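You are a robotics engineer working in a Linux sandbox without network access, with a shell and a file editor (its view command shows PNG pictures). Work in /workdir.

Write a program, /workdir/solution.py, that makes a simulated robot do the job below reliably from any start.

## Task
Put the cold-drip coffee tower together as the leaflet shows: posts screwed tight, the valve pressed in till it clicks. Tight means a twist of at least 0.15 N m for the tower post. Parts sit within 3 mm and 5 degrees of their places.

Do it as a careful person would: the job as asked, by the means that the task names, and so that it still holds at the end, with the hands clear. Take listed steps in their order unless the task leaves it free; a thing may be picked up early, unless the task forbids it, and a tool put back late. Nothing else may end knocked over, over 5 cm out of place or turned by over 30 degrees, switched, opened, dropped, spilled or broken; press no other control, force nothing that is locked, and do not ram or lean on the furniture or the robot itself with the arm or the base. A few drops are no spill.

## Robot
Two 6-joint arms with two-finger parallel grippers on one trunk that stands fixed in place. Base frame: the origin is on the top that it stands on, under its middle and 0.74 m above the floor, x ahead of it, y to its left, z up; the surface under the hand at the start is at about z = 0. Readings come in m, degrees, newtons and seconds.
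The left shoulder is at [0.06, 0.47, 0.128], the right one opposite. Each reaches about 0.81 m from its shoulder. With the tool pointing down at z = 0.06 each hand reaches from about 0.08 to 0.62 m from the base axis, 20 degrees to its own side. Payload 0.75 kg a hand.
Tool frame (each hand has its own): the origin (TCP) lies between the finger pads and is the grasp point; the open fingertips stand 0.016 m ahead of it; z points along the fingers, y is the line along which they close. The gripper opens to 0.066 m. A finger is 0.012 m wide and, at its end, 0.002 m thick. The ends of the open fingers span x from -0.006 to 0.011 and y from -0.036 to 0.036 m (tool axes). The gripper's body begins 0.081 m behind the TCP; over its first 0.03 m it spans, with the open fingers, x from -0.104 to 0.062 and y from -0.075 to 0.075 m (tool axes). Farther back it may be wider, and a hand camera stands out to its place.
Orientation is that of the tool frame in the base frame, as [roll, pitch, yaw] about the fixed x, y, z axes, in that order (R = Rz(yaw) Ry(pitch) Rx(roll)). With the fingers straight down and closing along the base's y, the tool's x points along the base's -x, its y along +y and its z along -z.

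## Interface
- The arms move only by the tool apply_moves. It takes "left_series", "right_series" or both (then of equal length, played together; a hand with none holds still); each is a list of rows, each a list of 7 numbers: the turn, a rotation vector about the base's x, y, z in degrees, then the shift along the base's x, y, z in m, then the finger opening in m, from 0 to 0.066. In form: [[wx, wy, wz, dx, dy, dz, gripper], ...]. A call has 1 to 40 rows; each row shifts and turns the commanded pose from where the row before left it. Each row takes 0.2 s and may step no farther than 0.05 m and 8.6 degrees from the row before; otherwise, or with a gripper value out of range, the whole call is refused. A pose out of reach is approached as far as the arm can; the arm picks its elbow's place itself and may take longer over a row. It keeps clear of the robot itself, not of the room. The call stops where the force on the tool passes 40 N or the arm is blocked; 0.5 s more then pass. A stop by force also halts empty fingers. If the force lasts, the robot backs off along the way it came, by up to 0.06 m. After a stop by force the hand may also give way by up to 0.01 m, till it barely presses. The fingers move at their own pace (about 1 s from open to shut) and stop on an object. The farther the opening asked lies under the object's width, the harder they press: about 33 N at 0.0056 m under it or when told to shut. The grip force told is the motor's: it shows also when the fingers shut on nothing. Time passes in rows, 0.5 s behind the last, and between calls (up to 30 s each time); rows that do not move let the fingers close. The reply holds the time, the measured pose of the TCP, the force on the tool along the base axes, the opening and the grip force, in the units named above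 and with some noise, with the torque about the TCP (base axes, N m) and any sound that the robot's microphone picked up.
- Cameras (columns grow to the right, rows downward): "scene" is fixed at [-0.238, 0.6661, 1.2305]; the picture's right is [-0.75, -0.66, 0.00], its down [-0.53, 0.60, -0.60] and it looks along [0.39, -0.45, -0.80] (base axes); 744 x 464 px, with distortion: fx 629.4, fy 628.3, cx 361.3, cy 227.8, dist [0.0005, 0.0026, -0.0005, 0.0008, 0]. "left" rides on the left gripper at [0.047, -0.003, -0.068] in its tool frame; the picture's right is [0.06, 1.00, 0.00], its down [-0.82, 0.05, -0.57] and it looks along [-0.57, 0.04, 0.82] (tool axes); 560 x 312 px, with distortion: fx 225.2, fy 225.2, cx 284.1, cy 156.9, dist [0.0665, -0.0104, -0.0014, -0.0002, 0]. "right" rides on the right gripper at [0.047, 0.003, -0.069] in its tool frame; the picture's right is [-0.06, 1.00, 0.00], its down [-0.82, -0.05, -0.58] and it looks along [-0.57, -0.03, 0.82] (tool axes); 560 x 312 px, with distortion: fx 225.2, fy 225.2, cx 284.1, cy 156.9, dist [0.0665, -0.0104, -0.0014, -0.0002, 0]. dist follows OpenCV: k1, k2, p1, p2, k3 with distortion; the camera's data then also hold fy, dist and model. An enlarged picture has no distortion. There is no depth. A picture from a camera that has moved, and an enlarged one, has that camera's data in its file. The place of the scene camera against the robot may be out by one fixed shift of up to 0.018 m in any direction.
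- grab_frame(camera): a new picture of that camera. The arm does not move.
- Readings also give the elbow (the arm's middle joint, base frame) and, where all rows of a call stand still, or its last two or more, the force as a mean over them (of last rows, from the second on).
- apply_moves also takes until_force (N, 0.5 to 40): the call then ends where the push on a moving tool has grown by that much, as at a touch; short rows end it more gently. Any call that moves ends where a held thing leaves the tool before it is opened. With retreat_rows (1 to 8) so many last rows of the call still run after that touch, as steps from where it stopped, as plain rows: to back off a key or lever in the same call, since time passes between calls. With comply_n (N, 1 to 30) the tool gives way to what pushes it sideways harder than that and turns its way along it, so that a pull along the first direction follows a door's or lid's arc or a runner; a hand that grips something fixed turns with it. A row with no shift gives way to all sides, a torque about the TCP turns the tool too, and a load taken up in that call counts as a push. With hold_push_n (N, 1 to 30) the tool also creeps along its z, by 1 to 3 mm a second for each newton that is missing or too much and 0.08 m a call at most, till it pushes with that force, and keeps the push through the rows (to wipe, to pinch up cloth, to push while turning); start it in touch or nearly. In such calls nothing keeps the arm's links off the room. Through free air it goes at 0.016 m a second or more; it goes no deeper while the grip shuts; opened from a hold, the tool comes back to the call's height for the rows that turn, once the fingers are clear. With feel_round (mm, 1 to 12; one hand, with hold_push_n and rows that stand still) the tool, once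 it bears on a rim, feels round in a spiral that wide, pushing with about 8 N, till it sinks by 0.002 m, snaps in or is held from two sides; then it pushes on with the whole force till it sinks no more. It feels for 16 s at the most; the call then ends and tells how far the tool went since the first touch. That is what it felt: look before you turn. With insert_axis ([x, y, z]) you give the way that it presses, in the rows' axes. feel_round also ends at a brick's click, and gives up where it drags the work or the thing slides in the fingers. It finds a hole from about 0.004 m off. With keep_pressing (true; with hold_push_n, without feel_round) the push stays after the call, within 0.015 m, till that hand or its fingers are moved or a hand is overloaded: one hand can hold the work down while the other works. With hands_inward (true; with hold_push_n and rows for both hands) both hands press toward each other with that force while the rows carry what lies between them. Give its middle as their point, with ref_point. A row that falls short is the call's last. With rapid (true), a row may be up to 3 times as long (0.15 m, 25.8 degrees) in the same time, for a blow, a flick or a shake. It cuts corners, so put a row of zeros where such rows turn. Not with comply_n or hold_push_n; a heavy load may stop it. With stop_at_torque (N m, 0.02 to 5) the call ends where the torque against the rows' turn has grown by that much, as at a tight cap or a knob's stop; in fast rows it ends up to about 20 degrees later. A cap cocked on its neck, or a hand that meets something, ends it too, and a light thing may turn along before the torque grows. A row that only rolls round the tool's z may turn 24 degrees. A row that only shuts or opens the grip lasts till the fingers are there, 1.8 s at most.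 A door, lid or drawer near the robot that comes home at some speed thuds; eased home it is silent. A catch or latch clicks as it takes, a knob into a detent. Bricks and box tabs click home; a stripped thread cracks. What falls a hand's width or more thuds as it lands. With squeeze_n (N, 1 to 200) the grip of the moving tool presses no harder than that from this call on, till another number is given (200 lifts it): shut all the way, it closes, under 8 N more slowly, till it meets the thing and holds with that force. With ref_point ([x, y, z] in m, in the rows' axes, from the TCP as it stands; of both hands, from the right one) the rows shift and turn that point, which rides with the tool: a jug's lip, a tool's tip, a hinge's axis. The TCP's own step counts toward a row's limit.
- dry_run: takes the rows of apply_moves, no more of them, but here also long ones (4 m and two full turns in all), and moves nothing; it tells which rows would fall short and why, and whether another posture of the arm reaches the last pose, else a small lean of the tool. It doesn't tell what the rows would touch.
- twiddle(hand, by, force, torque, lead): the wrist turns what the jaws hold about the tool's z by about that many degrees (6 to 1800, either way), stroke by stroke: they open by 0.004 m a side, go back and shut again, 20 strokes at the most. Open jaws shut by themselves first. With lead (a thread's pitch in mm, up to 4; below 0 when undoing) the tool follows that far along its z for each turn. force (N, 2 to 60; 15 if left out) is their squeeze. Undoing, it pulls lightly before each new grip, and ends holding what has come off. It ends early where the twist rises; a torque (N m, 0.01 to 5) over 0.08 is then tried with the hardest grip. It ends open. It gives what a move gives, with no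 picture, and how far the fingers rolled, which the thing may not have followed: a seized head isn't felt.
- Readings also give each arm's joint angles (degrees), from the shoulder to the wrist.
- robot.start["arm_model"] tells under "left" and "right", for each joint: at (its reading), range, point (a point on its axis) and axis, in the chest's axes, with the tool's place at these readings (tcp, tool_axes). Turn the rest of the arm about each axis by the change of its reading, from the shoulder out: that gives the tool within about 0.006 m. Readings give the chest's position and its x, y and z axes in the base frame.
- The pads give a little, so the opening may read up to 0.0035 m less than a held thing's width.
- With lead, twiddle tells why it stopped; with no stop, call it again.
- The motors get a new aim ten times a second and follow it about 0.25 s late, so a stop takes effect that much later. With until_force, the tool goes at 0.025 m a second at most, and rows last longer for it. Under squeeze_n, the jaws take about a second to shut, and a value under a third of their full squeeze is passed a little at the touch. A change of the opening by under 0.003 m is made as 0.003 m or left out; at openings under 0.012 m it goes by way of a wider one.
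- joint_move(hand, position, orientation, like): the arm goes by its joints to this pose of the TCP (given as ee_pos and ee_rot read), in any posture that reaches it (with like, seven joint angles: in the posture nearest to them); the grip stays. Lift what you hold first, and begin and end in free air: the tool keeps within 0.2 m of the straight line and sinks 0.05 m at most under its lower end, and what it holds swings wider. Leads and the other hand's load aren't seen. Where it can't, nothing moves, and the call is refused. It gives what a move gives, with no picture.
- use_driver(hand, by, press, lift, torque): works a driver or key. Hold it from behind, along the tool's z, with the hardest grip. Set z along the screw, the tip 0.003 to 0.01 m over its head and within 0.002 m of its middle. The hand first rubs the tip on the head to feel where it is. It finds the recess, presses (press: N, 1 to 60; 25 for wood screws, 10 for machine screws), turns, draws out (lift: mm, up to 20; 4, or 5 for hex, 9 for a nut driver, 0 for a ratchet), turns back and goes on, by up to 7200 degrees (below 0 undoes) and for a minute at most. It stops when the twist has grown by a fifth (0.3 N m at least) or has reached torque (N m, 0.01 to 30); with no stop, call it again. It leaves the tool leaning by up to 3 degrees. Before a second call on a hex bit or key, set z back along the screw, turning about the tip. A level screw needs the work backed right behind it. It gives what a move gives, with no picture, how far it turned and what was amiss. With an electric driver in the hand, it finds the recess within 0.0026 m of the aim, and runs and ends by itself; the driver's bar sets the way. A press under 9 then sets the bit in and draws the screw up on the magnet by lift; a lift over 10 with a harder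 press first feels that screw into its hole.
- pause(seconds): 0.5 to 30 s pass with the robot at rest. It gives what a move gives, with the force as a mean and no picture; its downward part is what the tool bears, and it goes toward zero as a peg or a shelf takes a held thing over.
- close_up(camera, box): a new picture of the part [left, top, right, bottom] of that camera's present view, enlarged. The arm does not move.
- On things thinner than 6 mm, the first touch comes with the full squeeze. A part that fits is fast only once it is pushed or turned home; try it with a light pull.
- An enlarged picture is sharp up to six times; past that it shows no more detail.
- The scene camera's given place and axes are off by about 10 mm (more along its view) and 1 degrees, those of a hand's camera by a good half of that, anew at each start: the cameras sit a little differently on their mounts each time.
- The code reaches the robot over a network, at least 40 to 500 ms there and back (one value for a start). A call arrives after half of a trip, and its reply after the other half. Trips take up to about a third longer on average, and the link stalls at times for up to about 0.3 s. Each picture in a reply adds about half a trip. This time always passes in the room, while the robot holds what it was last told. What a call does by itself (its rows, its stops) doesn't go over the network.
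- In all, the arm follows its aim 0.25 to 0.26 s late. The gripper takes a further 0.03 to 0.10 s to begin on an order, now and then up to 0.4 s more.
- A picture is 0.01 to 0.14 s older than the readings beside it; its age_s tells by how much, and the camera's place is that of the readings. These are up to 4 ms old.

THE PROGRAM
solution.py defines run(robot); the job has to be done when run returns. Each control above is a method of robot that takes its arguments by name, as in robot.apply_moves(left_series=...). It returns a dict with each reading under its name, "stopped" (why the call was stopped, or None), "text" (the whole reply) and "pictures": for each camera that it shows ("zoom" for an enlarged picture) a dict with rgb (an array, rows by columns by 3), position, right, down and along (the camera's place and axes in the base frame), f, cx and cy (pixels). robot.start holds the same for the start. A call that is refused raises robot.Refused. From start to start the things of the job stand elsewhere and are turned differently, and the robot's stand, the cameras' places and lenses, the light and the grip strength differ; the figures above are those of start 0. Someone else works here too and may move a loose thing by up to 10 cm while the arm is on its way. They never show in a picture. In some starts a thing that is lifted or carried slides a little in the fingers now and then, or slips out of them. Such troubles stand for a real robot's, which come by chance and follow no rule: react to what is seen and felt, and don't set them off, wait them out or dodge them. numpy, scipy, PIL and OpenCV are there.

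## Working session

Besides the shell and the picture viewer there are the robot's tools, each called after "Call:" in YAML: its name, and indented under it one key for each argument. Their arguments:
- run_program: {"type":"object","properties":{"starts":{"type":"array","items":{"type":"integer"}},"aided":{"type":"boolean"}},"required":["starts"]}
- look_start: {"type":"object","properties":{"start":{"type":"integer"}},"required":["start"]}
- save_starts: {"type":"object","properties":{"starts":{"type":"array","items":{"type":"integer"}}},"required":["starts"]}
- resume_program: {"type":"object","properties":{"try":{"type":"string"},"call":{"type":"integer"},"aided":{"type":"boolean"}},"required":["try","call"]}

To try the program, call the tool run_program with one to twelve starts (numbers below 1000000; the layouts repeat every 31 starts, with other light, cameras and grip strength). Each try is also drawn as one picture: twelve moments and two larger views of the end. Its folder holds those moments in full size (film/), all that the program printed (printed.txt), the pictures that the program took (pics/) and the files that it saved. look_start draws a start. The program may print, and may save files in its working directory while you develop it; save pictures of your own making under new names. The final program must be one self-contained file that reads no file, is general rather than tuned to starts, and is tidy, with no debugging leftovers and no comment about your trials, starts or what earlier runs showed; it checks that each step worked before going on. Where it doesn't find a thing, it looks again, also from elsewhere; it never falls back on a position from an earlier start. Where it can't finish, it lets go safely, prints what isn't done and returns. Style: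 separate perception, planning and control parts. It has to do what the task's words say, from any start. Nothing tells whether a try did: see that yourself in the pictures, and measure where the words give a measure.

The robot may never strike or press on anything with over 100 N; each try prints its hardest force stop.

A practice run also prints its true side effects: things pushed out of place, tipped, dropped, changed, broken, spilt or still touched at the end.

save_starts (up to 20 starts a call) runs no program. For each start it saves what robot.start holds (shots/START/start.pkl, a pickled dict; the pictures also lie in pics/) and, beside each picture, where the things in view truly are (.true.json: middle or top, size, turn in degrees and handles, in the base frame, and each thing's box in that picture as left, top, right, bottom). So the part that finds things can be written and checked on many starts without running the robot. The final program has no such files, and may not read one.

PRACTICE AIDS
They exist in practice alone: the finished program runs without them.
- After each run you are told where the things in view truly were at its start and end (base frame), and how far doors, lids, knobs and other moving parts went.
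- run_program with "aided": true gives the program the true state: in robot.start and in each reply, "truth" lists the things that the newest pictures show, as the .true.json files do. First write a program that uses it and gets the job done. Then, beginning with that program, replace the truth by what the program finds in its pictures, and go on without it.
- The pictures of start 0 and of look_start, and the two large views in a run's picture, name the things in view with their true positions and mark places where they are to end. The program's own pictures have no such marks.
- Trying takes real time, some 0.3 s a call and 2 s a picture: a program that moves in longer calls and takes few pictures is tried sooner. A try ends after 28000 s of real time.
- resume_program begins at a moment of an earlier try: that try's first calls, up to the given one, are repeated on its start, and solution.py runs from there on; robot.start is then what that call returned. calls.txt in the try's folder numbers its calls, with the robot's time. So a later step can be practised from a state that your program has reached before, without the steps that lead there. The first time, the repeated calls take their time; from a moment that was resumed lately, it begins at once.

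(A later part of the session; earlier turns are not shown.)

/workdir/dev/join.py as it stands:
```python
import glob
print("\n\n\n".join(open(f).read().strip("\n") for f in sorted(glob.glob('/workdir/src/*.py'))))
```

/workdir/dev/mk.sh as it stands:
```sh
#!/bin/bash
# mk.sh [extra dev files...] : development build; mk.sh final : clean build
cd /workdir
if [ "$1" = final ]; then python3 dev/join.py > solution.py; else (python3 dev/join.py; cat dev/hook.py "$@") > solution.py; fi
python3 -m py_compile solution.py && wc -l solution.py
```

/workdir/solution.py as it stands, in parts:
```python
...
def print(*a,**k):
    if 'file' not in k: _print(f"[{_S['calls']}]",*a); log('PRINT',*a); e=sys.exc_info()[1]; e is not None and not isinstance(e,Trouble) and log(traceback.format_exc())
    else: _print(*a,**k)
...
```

```bash
cd /workdir && cat src/00_head.py src/80_task.py
```

```text
"""Builds the cold-drip coffee tower with two arms.

The file has five parts:
  MODELS      the shapes of the parts and of the robot, and the arm's kinematics
  PERCEPTION  finds and follows the parts in pictures, and calibrates arms and cameras on them
  PLANNING    chooses hands, grasps, viewpoints and paths
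  CONTROL     drives the soft arms to where they are wanted
  TASK        the leaflet's steps, each one checked and tried again where it failed

Lengths are in metres and angles in radians; shapes are written down in millimetres.
A pose is a 4 x 4 matrix. A nudge is a small shift and turn of a pose about its own origin.
"""
import contextlib
import functools
import itertools
import re
from dataclasses import dataclass, field, replace

import cv2
import numpy as np
from scipy import linalg, ndimage
from scipy.optimize import linear_sum_assignment
from scipy.sparse import csgraph
from scipy.spatial import ConvexHull
from scipy.spatial.transform import Rotation

MM = 0.001
DEG = np.pi / 180
X, Y, Z = range(3)
UP = np.array([0.0, 0.0, 1.0])
HANDS = ("left", "right")
OTHER_HAND = {"left": "right", "right": "left"}


class Trouble(Exception):
    """Something did not go as planned; the step may be tried again."""


# ======================================================================================
# MODELS
# ======================================================================================

def shift(x=0.0, y=0.0, z=0.0):
    """The pose (or stack of poses) of a pure shift."""
    pose = np.zeros(np.broadcast(x, y, z).shape + (4, 4)) + np.eye(4)
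    pose[..., 0, 3], pose[..., 1, 3], pose[..., 2, 3] = x, y, z
    return pose


def turn(axis, angle):
    """The pose (or stack of poses) of a pure turn about X, Y or Z."""
    i, j = (axis + 1) % 3, (axis + 2) % 3
    pose = np.zeros(np.shape(angle) + (4, 4)) + np.eye(4)
    pose[..., i, i] = pose[..., j, j] = np.cos(angle)
    pose[..., j, i] = np.sin(angle)
    pose[..., i, j] = -np.sin(angle)
    return pose


def frame(rotation, position):
    pose = np.eye(4)
    pose[:3, :3], pose[:3, 3] = rotation, position
    return pose


def inverse(pose):
    result = np.zeros_like(pose)
    result[..., :3, :3] = np.swapaxes(pose[..., :3, :3], -1, -2)
    result[..., :3, 3:] = -result[..., :3, :3] @ pose[..., :3, 3:]
    result[..., 3, 3] = 1
    return result


def carry(pose, points):
    """Points, given in a pose's axes, in the axes that the pose is given in."""
    return points @ np.swapaxes(pose[..., :3, :3], -1, -2) + pose[..., None, :3, 3]


def nudged(pose, nudge):
    spin = cv2.Rodrigues(np.array(nudge[3:], float))[0]
    return frame(spin @ pose[:3, :3], pose[:3, 3] + nudge[:3])


def nudge_between(start, end, axis_only=False):
    """The nudge from one pose to another; with axis_only, a spin about their z is left out."""
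    if axis_only:
        normal = cross_matrix(start[:3, Z]) @ end[:3, Z]
        spin = unit(normal) * np.arctan2(length(normal), start[:3, Z] @ end[:3, Z])
    else:
        spin = cv2.Rodrigues(end[:3, :3] @ start[:3, :3].T)[0].ravel()
    return np.concatenate([end[:3, 3] - start[:3, 3], spin])


def cross_matrix(v):
    return np.array([[0, -v[2], v[1]], [v[2], 0, -v[0]], [-v[1], v[0], 0]])


def length(vectors):
    return np.sqrt(np.sum(np.square(vectors), axis=-1))


def unit(vectors):
    return vectors / np.maximum(length(vectors), 1e-12)[..., None]


def tilt_of(pose):
    """The angle between a pose's z and straight up."""
    return np.arccos(np.clip(pose[..., Z, Z], -1, 1))


def midpoints(count):
    return (np.arange(count) + 0.5) / count


# ======================================================================================
# TASK
# ======================================================================================

@dataclass(frozen=True)
class Step:
    """A line of the leaflet, in millimetres: a part goes onto its support, and in by `depth`."""
    shape: Shape
    support: Shape
    at: tuple
    depth: float
    drops: tuple = (0,)
    fastening: float = 0    # how much of the way is made by screwing or pressing
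    twist: float = 0        # the degrees by which it is started on its thread
    roomy: bool = False


STEPS = [
    Step(CARAFE, BASE, (0, 0, 24), 6),
    Step(FUNNEL, CARAFE, (0, 0, 65), 7, roomy=True),
    Step(DARK_SHELF, BASE, (0, 0, 124), 22),
    *(Step(POST, BASE, (x, y, 136), 10, fastening=5, twist=30) for x, y in STUDS),
    Step(CUP, DARK_SHELF, (0, 0, -6), 18),
    Step(STONE, CUP, (0, 0, 21.5), 52.5, (0, 4, 8, 13, 18), roomy=True),
    Step(DISH, CUP, (0, 0, 67), 7, roomy=True),
    Step(PALE_SHELF, BASE, (0, 0, 222), 14),
    Step(VALVE, PALE_SHELF, (0, 0, -12), 24, fastening=3),
    Step(FLASK, VALVE, (0, 0, 29), 11),
    Step(LID, FLASK, (0, 0, 72), 8, roomy=True),
]
FURNITURE = [LEAFLET, RACK, BLOCK]


class Scout:
    """Gets to know the table, and finds again what has moved."""
    SWEEP = [(0.3, 0), (0.3, -0.3), (0.5, 0), (0.5, -0.3), (0.15, -0.2), (0.3, 0.25), (0.15, 0.2), (0.55, 0.2),
             (0.3, -0.5)]
    OUTLOOKS = [(0.27, 58), (0.24, 35), (0.2, 48)]      # distances and steepnesses

    def __init__(self, world, hands):
        self.world, self.hands = world, hands
        self.studied = []

    def turn_of(self, name):
        """Gets the other arm out of the way, and returns the named hand."""
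        self.hands[OTHER_HAND[name]].park()
        return self.hands[name]

    def fold_arms(self):
        eye = self.world.mount("scene")[:3, 3]
        points = np.array(list(itertools.product(np.linspace(0.1, 0.55, 8), np.linspace(-0.5, 0.4, 12), (0, 0.1))))
        for hand in self.hands.values():
            hand.parking = parking(hand.name, eye, points, 1.0 + 3 * (np.abs(points[:, Y]) < 0.15))[0]
            hand.arm.take_over()
            hand.arm.follow([at_waist(FOLDED[0], hand.arm.q[WAIST]), hand.parking], 0.2)

    def survey(self, base):
        """Finds all things, and calibrates the arms and the cameras on them."""
        world = self.world
        self.fold_arms()
        shots = [world.panorama()]
        world.find(shots, [base])
        world.find(shots)
        if not base.known:
            self.search()
        if not base.known:
            raise Trouble("the base can't be found")
        for hand in self.hands.values():
            inward = -1 if hand.name == "left" else 1
            targets = [(carry(world.pose(base), 0.06 * UP[None])[0], 0.3)] * 3
            targets += [(SHOULDERS[hand.name] * [1, 1, 0] + turn(Z, inward * waist * DEG)[:3, X] * 0.34, 0.38)
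                        for waist in (80, 45, 5)]
            seen_from = []
            for target, distance in targets:
                if shot := self.turn_of(hand.name).look_from_afar(target, distance, seen_from):
                    shots.append(shot)
                    world.observe_fingers(shot)
                    world.review(shot, [base])
                    world.estimate.solve(1)
        world.confirm(shots)
        world.find(shots[:0:-1] + shots[:1])
        for thing in self.loose_parts():
            if thing.shape.round and not world.stands_flat(thing):
                self.study(thing)
        world.estimate.solve()

    def study(self, thing):
        """Looks at a thing from several sides, others each time, and forgets it if that doesn't bear it out."""
        world = self.world
        distance, steepness = self.OUTLOOKS[self.studied.count(thing) % len(self.OUTLOOKS)]
        self.studied.append(thing)
        shots = [world.photograph("scene", carry(world.pose(thing), thing.shape.skin))]
        shots += self.views(world.centre(thing), distance, 2, steepness=steepness)
        if thing.shape.round:
            world.reconsider(shots, thing)
        world.confirm(shots, [thing])

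    def views(self, target, distance, count, **outlook):
        """Shots of a place by the empty hands, the nearer hand first, each from a new posture."""
        for name in sorted(HANDS, key=lambda name: length(SHOULDERS[name] - target)):
            seen_from = []
            while count and len(seen_from) < 2 and not self.hands[name].held:
                if not (shot := self.turn_of(name).look_from_afar(target, distance, seen_from, **outlook)):
                    break
                count -= 1
                yield shot

    def loose_parts(self):
        return [thing for thing in self.world.placed() if thing.bearer is None and thing.shape not in FURNITURE]

    def missing(self):
        return [thing for thing in self.world.lost() if thing.shape not in FURNITURE]

    def take_stock(self):
        """Checks from the scene camera that the loose parts are still where they were."""
        world = self.world
        for hand in self.hands.values():
            if not hand.held:
                hand.park()
        for thing in self.loose_parts():
            world.loosen_on_table(thing, 2)
        shot = world.panorama()
        for thing, verdict in world.review(shot).items():
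            if thing.shape is BASE:
                if world.verify([shot], thing) is False:
                    world.lose(thing)
            elif verdict is False and thing.bearer is None:
                world.loosen_on_table(thing, 8)
                if world.look("scene", [thing])[1][thing] is False:
                    world.lose(thing)

    def _searching_views(self):
        for hand in self.hands.values():
            hand.park()
        places = [thing.last_seen * [1, 1, 0] for thing in self.missing() if thing.last_seen is not None]
        around = 0.13 * np.array(list(itertools.product((-1, 1), (-1, 1), (0, 1))))
        for place in places:
            yield self.world.photograph("scene", place + around)
        yield self.world.panorama()
        for place in places:
            yield from self.views(place, 0.3, 2)
        colours = [thing.shape.colour for thing in self.missing()]
        for place in [self.world.centre(thing) for thing in self.loose_parts() if thing.shape.colour in colours]:
            yield from self.views(place, 0.25, 1)
        for place in self.SWEEP:
            yield from self.views(np.array([*place, 0]), 0.3, 1)

    def search(self):
        """Looks for the missing parts: where they were last seen, at the parts that look alike, then all over."""
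        world, views = self.world, self._searching_views()
        while self.missing() and (shot := next(views, None)):
            if shot.name in HANDS:
                world.confirm([shot], [thing for thing in self.loose_parts() if thing.shape is not BASE])
            wanted = self.missing()
            world.find([shot])
            for thing in wanted:
                if thing.known:
                    self.study(thing)


class Builder:
    """Puts the tower together, step by step."""
    ATTEMPTS = 14

    def __init__(self, robot):
        self.world = World(Link(robot), [BASE, *FURNITURE, *(step.shape for step in STEPS)])
        self.hands = {name: Hand(self.world, name) for name in HANDS}
        self.scout = Scout(self.world, self.hands)
        self.base = self.world.things[0]
        self.parts = {}         # the thing that was chosen for each step
        self.done = []
        self.failures = []      # the errands that went wrong
        self.goes = []          # the hands that have tried to fasten the present part
        self.errand = None

    def room_of(self, name, *but, caution=1):
        return Room(self.world, name, but, self.hands[OTHER_HAND[name]].parking, caution)

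    def dispatcher(self, thing, seat, caution):
        return Dispatcher(self.world, [self.room_of(name, thing, caution=caution) for name in HANDS], thing, seat)

    def loaded_hand(self):
        return next((hand for hand in self.hands.values() if hand.held), None)

    def seat_of(self, step):
        support = next(thing for thing in self.world.things if thing.shape is step.support)
        proud, drops = step.fastening * MM, tuple(drop * MM for drop in step.drops)
        local = shift(*np.array(step.at) * MM + proud * UP)
        return Seat(support, local, step.depth * MM - proud, drops, step.twist * DEG, proud, step.roomy)

    def remoteness(self, step):
        place = self.seat_of(step).pose(self.world)[:3, 3]
        return min(length(place - SHOULDERS[name]) for name in HANDS)

    def build(self):
        """Follows the leaflet; of the posts, the farthest goes first, while none stands in its way."""
        self.scout.survey(self.base)
        for _, alike in itertools.groupby(STEPS, lambda step: step.shape):
            for step in sorted(alike, key=self.remoteness, reverse=True):
                self.install(step)
                self.done.append(step)

    def install(self, step):
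        """Works at a step till it is done; each attempt goes on from how things are then."""
        self.world.link.clicks, self.goes = 0, []
        for attempt in range(self.ATTEMPTS):
            try:
                self.world.sum_up()
                if attempt:
                    self.recover(step)
                if self.is_placed(step) or self.place(step):
                    return self.fasten(step) if step.fastening else None
            except Exception as trouble:
                print(f"{step.shape.name}: {trouble}")
                self.failures += [self.errand] if self.errand else []
        raise Trouble(f"the {step.shape.name} could not be put in its place")

    def is_placed(self, step):
        return step in self.parts and self.parts[step].seated

    def recover(self, step):
        """Gets the hands clear and looks how things are."""
        for hand in self.hands.values():
            hand.recover()
        self.scout.take_stock()
        thing, seat = self.parts.get(step), self.seat_of(step)
        if thing and not thing.known and self.base.known:
            last_seen = thing.last_seen
            if length((last_seen - seat.pose(self.world)[:3, 3])[:2]) < 0.04 and not self.check(thing, seat):
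                thing.last_seen = last_seen

    def place(self, step):
        """Brings the step's part to its seat, or only to a better place on the table; tells which."""
        world, hand = self.world, self.loaded_hand()
        if not hand or not self.base.known:
            self.scout.search()
        if not self.base.known:
            raise Trouble("the base can't be found")
        if not hand:
            hand = self.fetch(step)
        elif self.failures.count(self.errand) > 1:
            self.put_down(hand, self.seat_of(step), self.failures.count(self.errand) - 2)
            return False
        thing, seat = self.errand.thing, self.errand.seat
        if not seat.support:
            hand.put_down(seat)
            return False
        world.loosen_on_table(self.base, 1)
        hand.insert(seat, hand.bring(seat, self.overhead()), self.hands[OTHER_HAND[hand.name]])
        if seat.twist:
            hand.swing(shift(*seat.pose(world)[:3, 3]), -seat.twist)
            thing.turned = seat.twist
        hand.let_go()
        if not self.check(thing, seat, hand):
            raise Trouble(f"the {step.shape.name} has not stayed in its place")
        return True

    def fetch(self, step):
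        """Picks up a part for the step; returns the hand that holds it."""
        self.errand = None
        things = [thing for thing in self.scout.loose_parts() if thing.shape is step.shape]
        if not things:
            raise Trouble(f"the {step.shape.name} can't be found")
        for caution in (1, 0.6):
            errands = [self.dispatcher(thing, self.seat_of(step), caution).errand(self.failures) for thing in things]
            errand = min(errands, key=lambda errand: errand.cost)
            if np.isfinite(errand.cost):
                break
        else:
            for thing in things:
                self.scout.study(thing)
            raise Trouble(f"no hand can bring the {step.shape.name} to its place")
        self.errand, self.parts[step] = errand, errand.thing
        hand = self.scout.turn_of(errand.hand)
        hand.take(errand.thing, errand.grasp)
        hand.rise(0.04)
        hand.inspect()
        return hand

    def put_down(self, hand, bound_for, attempt):
        """Sets the held part down on the table, at another place with each attempt."""
        ways = self.dispatcher(hand.held, bound_for, 0.6).ways_down(hand.grasp)
        if not ways:
            raise Trouble(f"there is no place to put the {hand.held.shape.name} down")
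        hand.put_down(ways[attempt % len(ways)])

    def overhead(self):
        return max(self.world.pose(thing)[Z, 3] + thing.shape.height for thing in self.world.tower(self.base)) + 0.015

    def check(self, thing, seat, hand=None):
        """Looks whether a thing is in its seat. If not, it counts as loose from here on, or as lost."""
        world, shots = self.world, []
        usual = doubt(1.5, 2 + seat.proud / MM / 2, 2.5, 1.5)

        def expect():
            world.assume(thing, shift(z=-seat.proud / 2) @ seat.pose(world), usual, seat.support)

        expect()
        shots += [hand.look(thing)[0]] if hand else []
        shots.append(world.look("scene", [thing])[0])
        more = self.scout.views(world.centre(thing), 0.22, 3, points=carry(world.pose(thing), thing.shape.skin))
        while True:
            seen = any([world.observe(shot, thing) for shot in shots]) or world.look_harder(shots, thing, usual)
            if seen and not world.turn_if_reversed(shots, thing) and seat.takes(world, thing):
                break
            if not (shot := next(more, None)):
                world.assume_loose(thing, world.pose(thing), 3)
                verdicts = [world.observe(shot, thing) for shot in shots]
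                if verdicts.count(True) <= max(verdicts.count(False), 1):
                    world.disown(thing)
                return False
            expect()
            world.review(shot)
            shots.insert(0, shot)
        if not seat.proud:
            world.assume(thing, seat.pose(world), doubt(0.7, 0.3, 0.3, 0.4), seat.support)
            for shot in shots:
                world.observe(shot, thing)
        return True

    def fasten(self, step):
        """Screws or presses the step's part home, and checks that it is."""
        world, thing, seat = self.world, self.parts[step], self.seat_of(step)
        self.errand = None
        hand = self.screw(thing) if step.shape is POST else self.press(thing)
        world.loosen_on_table(self.base, 2)
        if not self.check(thing, seat, hand):
            raise Trouble(f"the {step.shape.name} has come out of its place")
        home = shift(z=-seat.proud) @ seat.pose(world)
        if world.pose(thing)[Z, 3] - home[Z, 3] > 3 * MM:
            raise Trouble(f"the {step.shape.name} is not home")
        world.assume(thing, home, doubt(0.3, 0.3, 0.3, 0.4), seat.support)

    def screw(self, post):
        axis = shift(*self.world.pose(post)[:3, 3])
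        strokes = {name: best_stroke(self.room_of(name), axis) for name in HANDS}
        hand = self.hand_for("turn the post", {name: stroke.cost for name, stroke in strokes.items()})
        hand.screw(post, strokes[hand.name])
        return hand

    def press(self, valve):
        if self.world.link.clicks:
            return None
        floor = carry(self.world.pose(valve), 29 * MM * UP[None])[0]
        pokes = {name: best_poke(self.room_of(name), floor) for name in HANDS}
        hand = self.hand_for("press the valve", {name: cost for name, (cost, _) in pokes.items()})
        hand.press(valve, pokes[hand.name][1])
        if not self.world.link.clicks:
            raise Trouble("the valve has not clicked")
        return hand

    def hand_for(self, work, costs):
        """The hand for which some work is easiest; one that has had a go at it already counts for less."""
        name = min(HANDS, key=lambda name: costs[name] + self.goes.count(name))
        if not np.isfinite(costs[name]):
            raise Trouble(f"no hand can {work}")
        self.goes.append(name)
        return self.scout.turn_of(name)

    def finish(self):
        """Lets go of what is still held, and gets the hands clear."""
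        for hand, attempt in itertools.product(self.hands.values(), range(3)):
            try:
                if hand.held or not hand.parked:
                    hand.recover()
                if hand.held:
                    self.put_down(hand, next(rests(self.world, hand.held)), attempt)
                hand.park()
            except Exception as trouble:
                print(f"{hand.name} hand: {trouble}")


def run(robot):
    builder = Builder(robot)
    try:
        builder.build()
    except Exception as trouble:
        print(f"Stopped: {trouble}.")
    builder.finish()
    left = [step.shape.name for step in STEPS if step not in builder.done]
    print("Not done: " + ", ".join(left) + "." if left else "The tower is built.")
```

```bash
cd /workdir && cp solution.py tmp/solution_dev033.py && dev/mk.sh final && cat > tmp/unused.py <<'EOF'
import ast,re,collections
src=open('solution.py').read()
tree=ast.parse(src)
names=collections.Counter()
defs=[]
for n in ast.walk(tree):
    if isinstance(n,ast.Name) and isinstance(n.ctx,ast.Load): names[n.id]+=1
    elif isinstance(n,ast.Attribute) and isinstance(n.ctx,ast.Load): names[n.attr]+=1
for n in ast.walk(tree):
    if isinstance(n,(ast.FunctionDef,ast.ClassDef)): defs.append((n.name,n.lineno))
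    elif isinstance(n,ast.Name) and isinstance(n.ctx,ast.Store): defs.append((n.id,n.lineno))
    elif isinstance(n,ast.Attribute) and isinstance(n.ctx,ast.Store): defs.append((n.attr,n.lineno))
    elif isinstance(n,(ast.Import,ast.ImportFrom)):
        for a in n.names: defs.append((a.asname or a.name.split('.')[0],n.lineno))
print([d for d in defs if names[d[0]]==0 and d[0] not in('_','run','__init__')])
# unused args
for n in ast.walk(tree):
    if isinstance(n,ast.FunctionDef):
        used={m.id for m in ast.walk(n) if isinstance(m,ast.Name)}
        for a in n.args.args+n.args.kwonlyargs:
            if a.arg not in used and a.arg not in('self','cls','_'): print('arg',n.name,a.arg,n.lineno)
EOF
python3 tmp/unused.py; echo ---; grep -nEi 'truth|aided|open\(|pickle|np\.load|imwrite|imread|trial|start [0-9]|run [0-9]|debug|TODO|earlier|practice|import os|import sys' solution.py; echo ---; grep -n 'print(' solution.py; echo ---; grep -n '#' solution.py | grep -v '=====' | cut -c1-170
```

```text
2943 solution.py
[('__len__', 126)]
---
782:        trial = kept[random.integers(len(kept), size=draws)] + width * random.standard_normal((draws, 6))
783:        trial[:len(kept)] = kept
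784:        values = score(nudged_many(pose, trial @ root.T), step < rounds / 3) - 0.004 * np.sum(trial ** 2, axis=1)
785:        kept = trial[np.argsort(-values)[:max(4, 24 >> step)]]
1115:        self.earlier_values, self.earlier_information = np.zeros(0), np.zeros((0, 0))
1159:        fresh = doubt[len(self.earlier_values):]
1161:            information = linalg.block_diag(self.earlier_information, np.diag(fresh ** -2.0))
1163:            demand = information @ (np.append(self.earlier_values, 0 * fresh) - values)
1182:        self.covariance, self.earlier_information = np.linalg.inv(information) * scale, information / scale
1183:        self.earlier_values = np.concatenate([unknown.value for unknown in unknowns])
1699:    for earlier in seen_from:
1700:        cost += 3 * np.exp(-np.nan_to_num(length((q - earlier) * [2, 1, 1, 1, 1, 0.6]) / (45 * DEG)) ** 2)
2212:    TRIALS = [turn(Z, k * 137.5 * DEG)[:2, X] * np.sqrt(k) * (k > 1) * 0.95 * MM for k in range(12)]
2456:        for trial, aside in enumerate(self.TRIALS):
2458:            self.take_bearings(seat.support, helper, thorough=trial % 4 == 1)
---
2776:                print(f"{step.shape.name}: {trouble}")
2932:                print(f"{hand.name} hand: {trouble}")
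2940:        print(f"Stopped: {trouble}.")
2943:    print("Not done: " + ", ".join(left) + "." if left else "The tower is built.")
---
40:# MODELS
123:    normals: np.ndarray     # point out of the material
124:    outline: np.ndarray     # true where the shape ends in the picture, false on its creases
348:THREAD = 4 * 2 * np.pi      # 5 mm of an M8 thread
403:# The things that a part may come to lie on, with the heights at which its underside is then.
482:# The links behind the gripper, each in the axes that `link_poses` gives it.
490:# The robot keeps its gripper out of this zone round its own turret.
506:# PERCEPTION
509:# Each material's colours against the white table: weight, then mean and spread of `colour_features`.
535:GLASS_SIZE_DOUBT = 0.02     # the inner and the outer face of a glass wall look alike
796:    support: float      # the share of the visible edges that the picture has too
797:    share: float        # the share of the edges that are visible
1226:    bearer: object = None       # None for the table, a hand's name, or a Thing
1227:    nominal: np.ndarray = None  # the pose of its pivot in the bearer's axes
1231:    turned: float = 0.0         # how far it has been screwed on
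1273:    # Where things are
1350:    # Taking pictures
1398:    # Reading pictures
1536:# PLANNING
1568:    MARGINS = np.array([15, 15, 15, 15, 15, 7, 1.5, 5, 0]) * MM     # as in `arm_shapes`, then the load
1683:EYE = shift(0.047, 0, -0.068) @ turn(Y, -21 * DEG)      # looks just past the fingertips
1730:    on_pad: float = 2       # where along the tool's x the pads meet the part
1749:DROP_COST = 150         # for each metre that a part is let fall
1750:CRAMPED_COST = 4        # for taking a part with the fingers barely wider than it
1850:    drops: tuple = (0.0,)       # the heights from which it may fall into place
1851:    twist: float = 0.0          # how far it is turned clockwise before it is let go
1852:    proud: float = 0.0          # how much deeper it goes when it is screwed or pressed home
1853:    roomy: bool = False         # whether it has so much play that it needs careful centring
1900:    back: float         # how far it can swing counterclockwise from the grasp's yaw
1901:    sweep: float        # and then clockwise
2025:# CONTROL
2235:    # Moving
2300:    # Looking
2331:    # Taking and letting go
2421:    # Setting down
2509:    # Fastening
2564:# TASK
2575:    fastening: float = 0    # how much of the way is made by screwing or pressing
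2576:    twist: float = 0        # the degrees by which it is started on its thread
2600:    OUTLOOKS = [(0.27, 58), (0.24, 35), (0.2, 48)]      # distances and steepnesses
2732:        self.parts = {}         # the thing that was chosen for each step
2734:        self.failures = []      # the errands that went wrong
2735:        self.goes = []          # the hands that have tried to fasten the present part
```

```bash
cd /workdir && python3 - <<'EOF'
import ast
src=open('solution.py').read()
tree=ast.parse(src)
for n in ast.walk(tree):
    if isinstance(n,(ast.FunctionDef,ast.ClassDef)):
        d=ast.get_docstring(n)
        if d: print(n.name+':',' '.join(d.split())[:260])
EOF
```

```text
Trouble: Something did not go as planned; the step may be tried again.
shift: The pose (or stack of poses) of a pure shift.
turn: The pose (or stack of poses) of a pure turn about X, Y or Z.
carry: Points, given in a pose's axes, in the axes that the pose is given in.
nudge_between: The nudge from one pose to another; with axis_only, a spin about their z is left out.
tilt_of: The angle between a pose's z and straight up.
Edges: Points on the edges of a shape, as seen from some place.
Lathe: A turned solid. Its profile runs (radius, height) from the bottom round the outside. A third number in a profile point changes the material from there on.
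Hull: A convex solid round the given corners. Edges count only up to `rounded` from a corner.
spot: A round patch painted on a level face: an inlay, or the mouth of a hole.
Shape: A rigid thing made of solids. Its origin is on its underside; round shapes turn about z.
printed: A patch on the leaflet's leaning face.
link_poses: The poses of the six links, each with its origin on its joint, and of the tool.
joints_for: The elbow-up joint angles for a tool pose (or a stack of them); NaN where it is too far.
joint_twists: How a point on the tool shifts and turns with each joint: a 6 x 6 matrix.
gravity_levers: For each joint, the lever with which a weight at the gripper turns it forward.
finger_ends: The front parts of both fingers, in the tool's axes, at an opening given in millimetres.
arm_shapes: An arm's shapes with their poses; the fingers come last.
colour_features: Redness, yellowness and brightness on a log scale, of colours whose white is WHITE.
material_table: For every colour (six bits a channel), how likely it is to be each material.
mosaic: One picture made of several close-ups that a camera took from the same place.
View: A picture without distortion, with the maps that shapes are matched against.
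hidden: Which points (camera axes) lie behind one of the blockers, each a shape and its pose.
visible_edges: Edge points about `gap` pixels apart that the camera can see, and the share that they make up.
edge_normals: The edge points' pixels, and the outward normals of the edges there.
Template: What a shape should look like in a view: weighted samples of materials and edges.
best_pose: Climbs a score from a pose of the given spread, by drawing poses ever closer to the best ones.
Match: A shape's fit to a view. The picture asks that `weights` times a nudge of `pose` be `pull`.
fit_edges: Settles the shape's edges on the picture's, starting at `pose` and mindful of `guess` and its spread.
match_shape: Finds the shape near a guessed pose (camera axes) of the given spread, as the best of a few fits.
Find: A place (base frame) at which a picture seems to show a shape.
on_table: The pose with this attitude at which the shape just touches the table, its centre over the origin.
resting_tilts: The tilts at which a shape can rest on the table, upright first.
attitudes: Poses on the table at these tilts, turned every way that looks different.
patches: The middles of the patches of a shape's main colour, as points over the table.
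search: The likeliest poses of a shape that rests near the points at one of the tilts; `camera` is the view's pose.
polished: A rough find, moved to where it fits best.
merit: How sure a find is, judged on the part of it that nothing else accounts for, and on how it lies.
surest: The best find, once the listed shapes are shared out over the places where something was found.
identify: Finds as many of the listed shapes as the picture shows: large before small, upright before toppled.
likeliest_pose: How a shape lies near a pose, on one of the floors, by the vote of some views with their cameras' poses.
Unknown: Some numbers that are believed to be near zero, within `doubt`.
moved_to: Slopes of a nudge, restated for an origin that lies `lever` away.
Place: A pose, given against a parent place up to an unknown nudge.
Flaws: How an arm truly stands against its readings: its foot is a little off, and so is each joint.
Stance: The tool's true place at one reading of the joints; its own nudge is what the flaws don't explain.
relate: One place in another's axes: the pose, the slopes of its nudge, and their unknowns' indices.
Estimate: The least-squares account of all sightings: where things are, and how arms and cameras err.
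doubt: A doubt about a pose, from millimetres along and across a level face and degrees of lean and spin.
Camera: A camera's mount, on the stand or on a hand, and its lens.
Thing: A thing on the table, in a hand or seated on another thing; or one whose place is not known.
Shot: A view, with the places that the camera and the hands had when it was taken.
World: What is known of the things and of the robot's own flaws, and the means to find out more.
strain: How awkward postures are: zero well inside the usable ranges, infinite outside them by more than `give`.
first_easy: The index of the first cost that is low enough, else of the lowest; of the last if all are infinite.
Room: All that one arm, and what it holds, has to keep clear of.
waypoints: Postures that a path may go through: above and behind its ends, folded up, and some at random.
route: A short path of postures that keeps the margin, or near its ends as much as there is there; or None.
viewpoint: A posture from which the hand's camera has a free view of the target, unlike the postures given.
parking: Folded postures, those first in which the arm hides least of the points from the eye.
Pinch: A place at which a part can be taken, in millimetres; the fingertips go `reach` past it.
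Grasp: A way to hold a part: the tool leans about the line between the pads, away from the part's axis.
grasps_of: All the grasps that the open hand can come to, along its own axis, without touching the part.
levelled: A round part's pose, spun about its axis so that its y is level.
way_costs: The cost of working at each tool pose and of rising from it; in taking, also of coming along its axis.
by_pinch: A shape's grasps, pinch by pinch: one of them, and the tool poses of all.
taking_costs: The cost of each of a shape's grasps, for taking it from this pose.
best_of_like: For each grasp, the least cost among those that hold the part alike; more if there is little choice.
Seat: Where a part is let go: a pose on its support (None for the table), into which it goes by `depth`.
setting_costs: The cost of letting go at goals on a seat, with the tool at `hold` in the part's axes; a row for each drop.
seating_costs: The cost of each of a shape's grasps, for putting it on the seat, which is at this pose.
placements: The poses, best first, at which a held thing can be let go on the seat, spun any way that is alike.
Stroke: A way to turn a standing post: come to it by `entry`, change to `grasp`, and swing about the post.
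best_stroke: The stroke that gets most turning done. The pose of the post must not be spun.
best_poke: The cost and the tool pose for pressing down in a hollow round the point, with the shut fingers.
Errand: A hand takes a thing by a grasp and sets it on a seat.
rests: Seats on free parts of the table: as upright as the thing rests safely, then on its side if it has toppled.
dislikes: An extra cost for each of a shape's grasps that is like one that has failed.
Dispatcher: Chooses by which hand and grasp, and by way of which rests on the table, a thing gets to its seat. Costs come as tables with a row for each hand and a column for each grasp.
Interrupted: The robot ended a move early.
Lag: How far each joint stays behind its command: droop under weight, plus friction either way. A small Kalman filter per joint corrects both terms from every move in free air.
Arm: Moves one arm along paths of joint readings, and works its gripper.
Link: The connection to the robot; it keeps the newest readings.
Hand: One arm at work: it moves by the world's calibration and keeps the world up to date.
Step: A line of the leaflet, in millimetres: a part goes onto its support, and in by `depth`.
Scout: Gets to know the table, and finds again what has moved.
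Builder: Puts the tower together, step by step.
hit: How far along each ray the surface is met first, and the material there.
distance: The distance of each point from the surface, below zero inside.
skin: Points spread over the surface.
edges: The edges that the shape itself does not hide from the eye.
balance: Takes the picture's white from the table; where too little of that shows, the usual white.
level_for: The coarseness at which the shape is some seventy pixels across.
maps: Evidence for each material and for edges in each direction, framed by a border of zeros.
claim: Takes the evidence that a known shape accounts for out of the maps, but not what lies on top of it.
cells: Where pixels lie in the maps of a level, as flat indices.
edges_across: The offsets and strengths of the picture's edges on short lines through the pixels.
_regions: Samples inside the outline count for the shape; the same materials just outside, against it.
score: How well the picture bears the shape out at each pose; over 1 for a clear, whole view.
open_share: The share of the shape that is in the picture and not claimed by others.
locate: The pose in the base frame, the slopes of its nudge, and the unknowns' indices that these are for.
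links: The true poses of the links and the tool at these readings.
readings: The readings at which the tool truly has this pose.
expect: One place's pose in another's axes, and the spread of that.
add: Takes a sighting in at once, unless it goes against what is known by more than the limit.
widen: Makes less of a first guess that came from a picture, so that the picture doesn't count twice.
solve: Weighs all sightings anew, giving less weight to those that disagree with the rest.
sum_up: Keeps what the sightings tell of these unknowns, a little faded, and forgets all else.
box_round: The part of the camera's view that shows the points (camera axes), in the view's proportions.
pose: The pose of a thing, a hand or (for None) the table.
tower: All that stands on the same foot as the thing.
assume: Starts afresh on a thing's place: near this pose, borne by the bearer, turning about the pivot.
assume_loose: As `assume`, for a thing that stands flat on the table or else lies some other way.
loosen: Allows for a thing having moved a little on its bearer.
loosen_on_table: Allows for a thing having been pushed by some millimetres.
sum_up: Closes the account of the shots so far; they can't be read again.
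photograph: A close-up round the points (base frame), or of all that the camera sees.
panorama: The whole work area as the scene camera sees it, put together from close-ups.
surroundings: The robot and the known things as shapes and poses in the shot's camera axes.
observe: True if the shot shows the thing where it is expected, False if not, None if it can't tell.
review: Observes all known things, the given ones first and the largest next; returns the verdicts.
look: Takes a close-up of the things and of the points around, and reviews it.
look_harder: Searches the shots ever farther round a thing's place, beyond the usual doubt; True if it is seen.
verify: Like `observe_tower`, but a tower that has been pushed a little is followed.
observe_tower: Like `observe`, for the tower that a support is part of.
turn_if_reversed: A shelf looks much the same when turned half round. Takes it so, and tells, if that fits clearly better.
observe_fingers: Ties a hand's camera to its fingertips.
_unexplained: The shot's view without all that the known things account for, and its camera's pose.
reconsider: Lets the shots decide anew how a loose thing lies.
find: Searches the shots for the lost things, and keeps each find that the shots bear out.
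confirm: Forgets the things that the shots speak against.
disown: Forgets a find that turned out wrong, along with what was concluded from it.
clearance: For each posture, the room to spare toward things and toward the table. The load is a shape and its pose in the tool's axes.
cost: How poor each tool pose is to be at: infinite where it is out of reach or collides.
tool: The tool's pose in the part's axes.
entry: The height over the seat from which a part is lined up.
takes: Whether the thing is in this seat, or the drop above it.
_onward: The least cost of getting from a rest to the seat, by the ways known so far.
errand: The first errand of the best way for a thing that lies about; its cost is infinite if there is none.
ways_down: The rests on which the thing can be put down from the hand that holds it, best first.
shed_drift: Gives up the part of the correction that is too large for a lag: by that the aim itself has drifted.
push: The force with which the tool presses down; the joints' friction adds up to 5 N.
twist: The torque with which the wrist rolls forward.
take_over: Gives the arm one absolute command, so that its commanded pose is known from here on.
follow: Moves along each leg's waypoints, easing at its end. A move that may touch something is not `free`.
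strain_toward: Moves the aim on by a small step, without easing off first.
roll: Turns the wrist alone, which may go faster than other turns.
set_grip: Works the fingers, with the joints' springs slack so that the arm leans on nothing.
command: Sends one row for each aim.
_timed: The path cut into rows of 0.2 s, starting and ending gently.
joints: The joint angles, worked out from the tool's pose, which is read more finely.
travel: Goes to a posture by a free path; where there is none that keeps the margin, by a closer and slower one.
glide: Moves the tool in a straight line.
settle: Glides to a pose and corrects what is left over.
rise: Goes straight up, by the height or as far as the arm reaches.
swing: Turns the hand about the z of a pose, from where it is or should be.
recover: Gets the hand clear after a trouble; a thing that has left the fingers counts as lost.
look: Looks at the things past the fingertips; returns the shot and the verdicts.
look_from_afar: Photographs the target from a posture unlike those listed, and lists that too; None if there is none.
look_on: Looks from the side at a thing that the other hand holds over its support, and makes way again.
sight: Makes sure that a thing is still where it was; else it counts as lost.
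reach: Brings the open fingers round a thing, looking again and again on the way. `pose` gives the thing's spin.
inspect: Finds out how the held thing lies in the fingers now; returns the shots that it took.
aim: The tool pose that brings the held thing to a height over its goal.
bring: Carries the held thing to well over its seat; returns the height at which it is to be let go.
insert: Lines the held thing up with its seat and lowers it. Where it catches, the helping hand looks on, and it is tried again, at places that spiral outward.
take_bearings: Looks how the held thing stands to its support. Glass is judged better from the side than from close by.
centre: Takes the seated thing's weight again, and moves it within its play toward the goal.
put_down: Sets the held thing on the table, by feel.
lower: Lowers the held thing in short steps, till it is at this height or something bears it.
screw: Turns a post down, stroke by stroke, till its thread has run out and the wrist has felt it tight.
wind: Turns a pinched post, briskly while it runs free; tells whether it was felt to be tight.
press: Presses on a thing with the shut fingers at this pose, ever harder, till a click is heard.
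turn_of: Gets the other arm out of the way, and returns the named hand.
survey: Finds all things, and calibrates the arms and the cameras on them.
study: Looks at a thing from several sides, others each time, and forgets it if that doesn't bear it out.
views: Shots of a place by the empty hands, the nearer hand first, each from a new posture.
take_stock: Checks from the scene camera that the loose parts are still where they were.
search: Looks for the missing parts: where they were last seen, at the parts that look alike, then all over.
build: Follows the leaflet; of the posts, the farthest goes first, while none stands in its way.
install: Works at a step till it is done; each attempt goes on from how things are then.
recover: Gets the hands clear and looks how things are.
place: Brings the step's part to its seat, or only to a better place on the table; tells which.
fetch: Picks up a part for the step; returns the hand that holds it.
put_down: Sets the held part down on the table, at another place with each attempt.
check: Looks whether a thing is in its seat. If not, it counts as loose from here on, or as lost.
fasten: Screws or presses the step's part home, and checks that it is.
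hand_for: The hand for which some work is easiest; one that has had a go at it already counts for less.
finish: Lets go of what is still held, and gets the hands clear.
```

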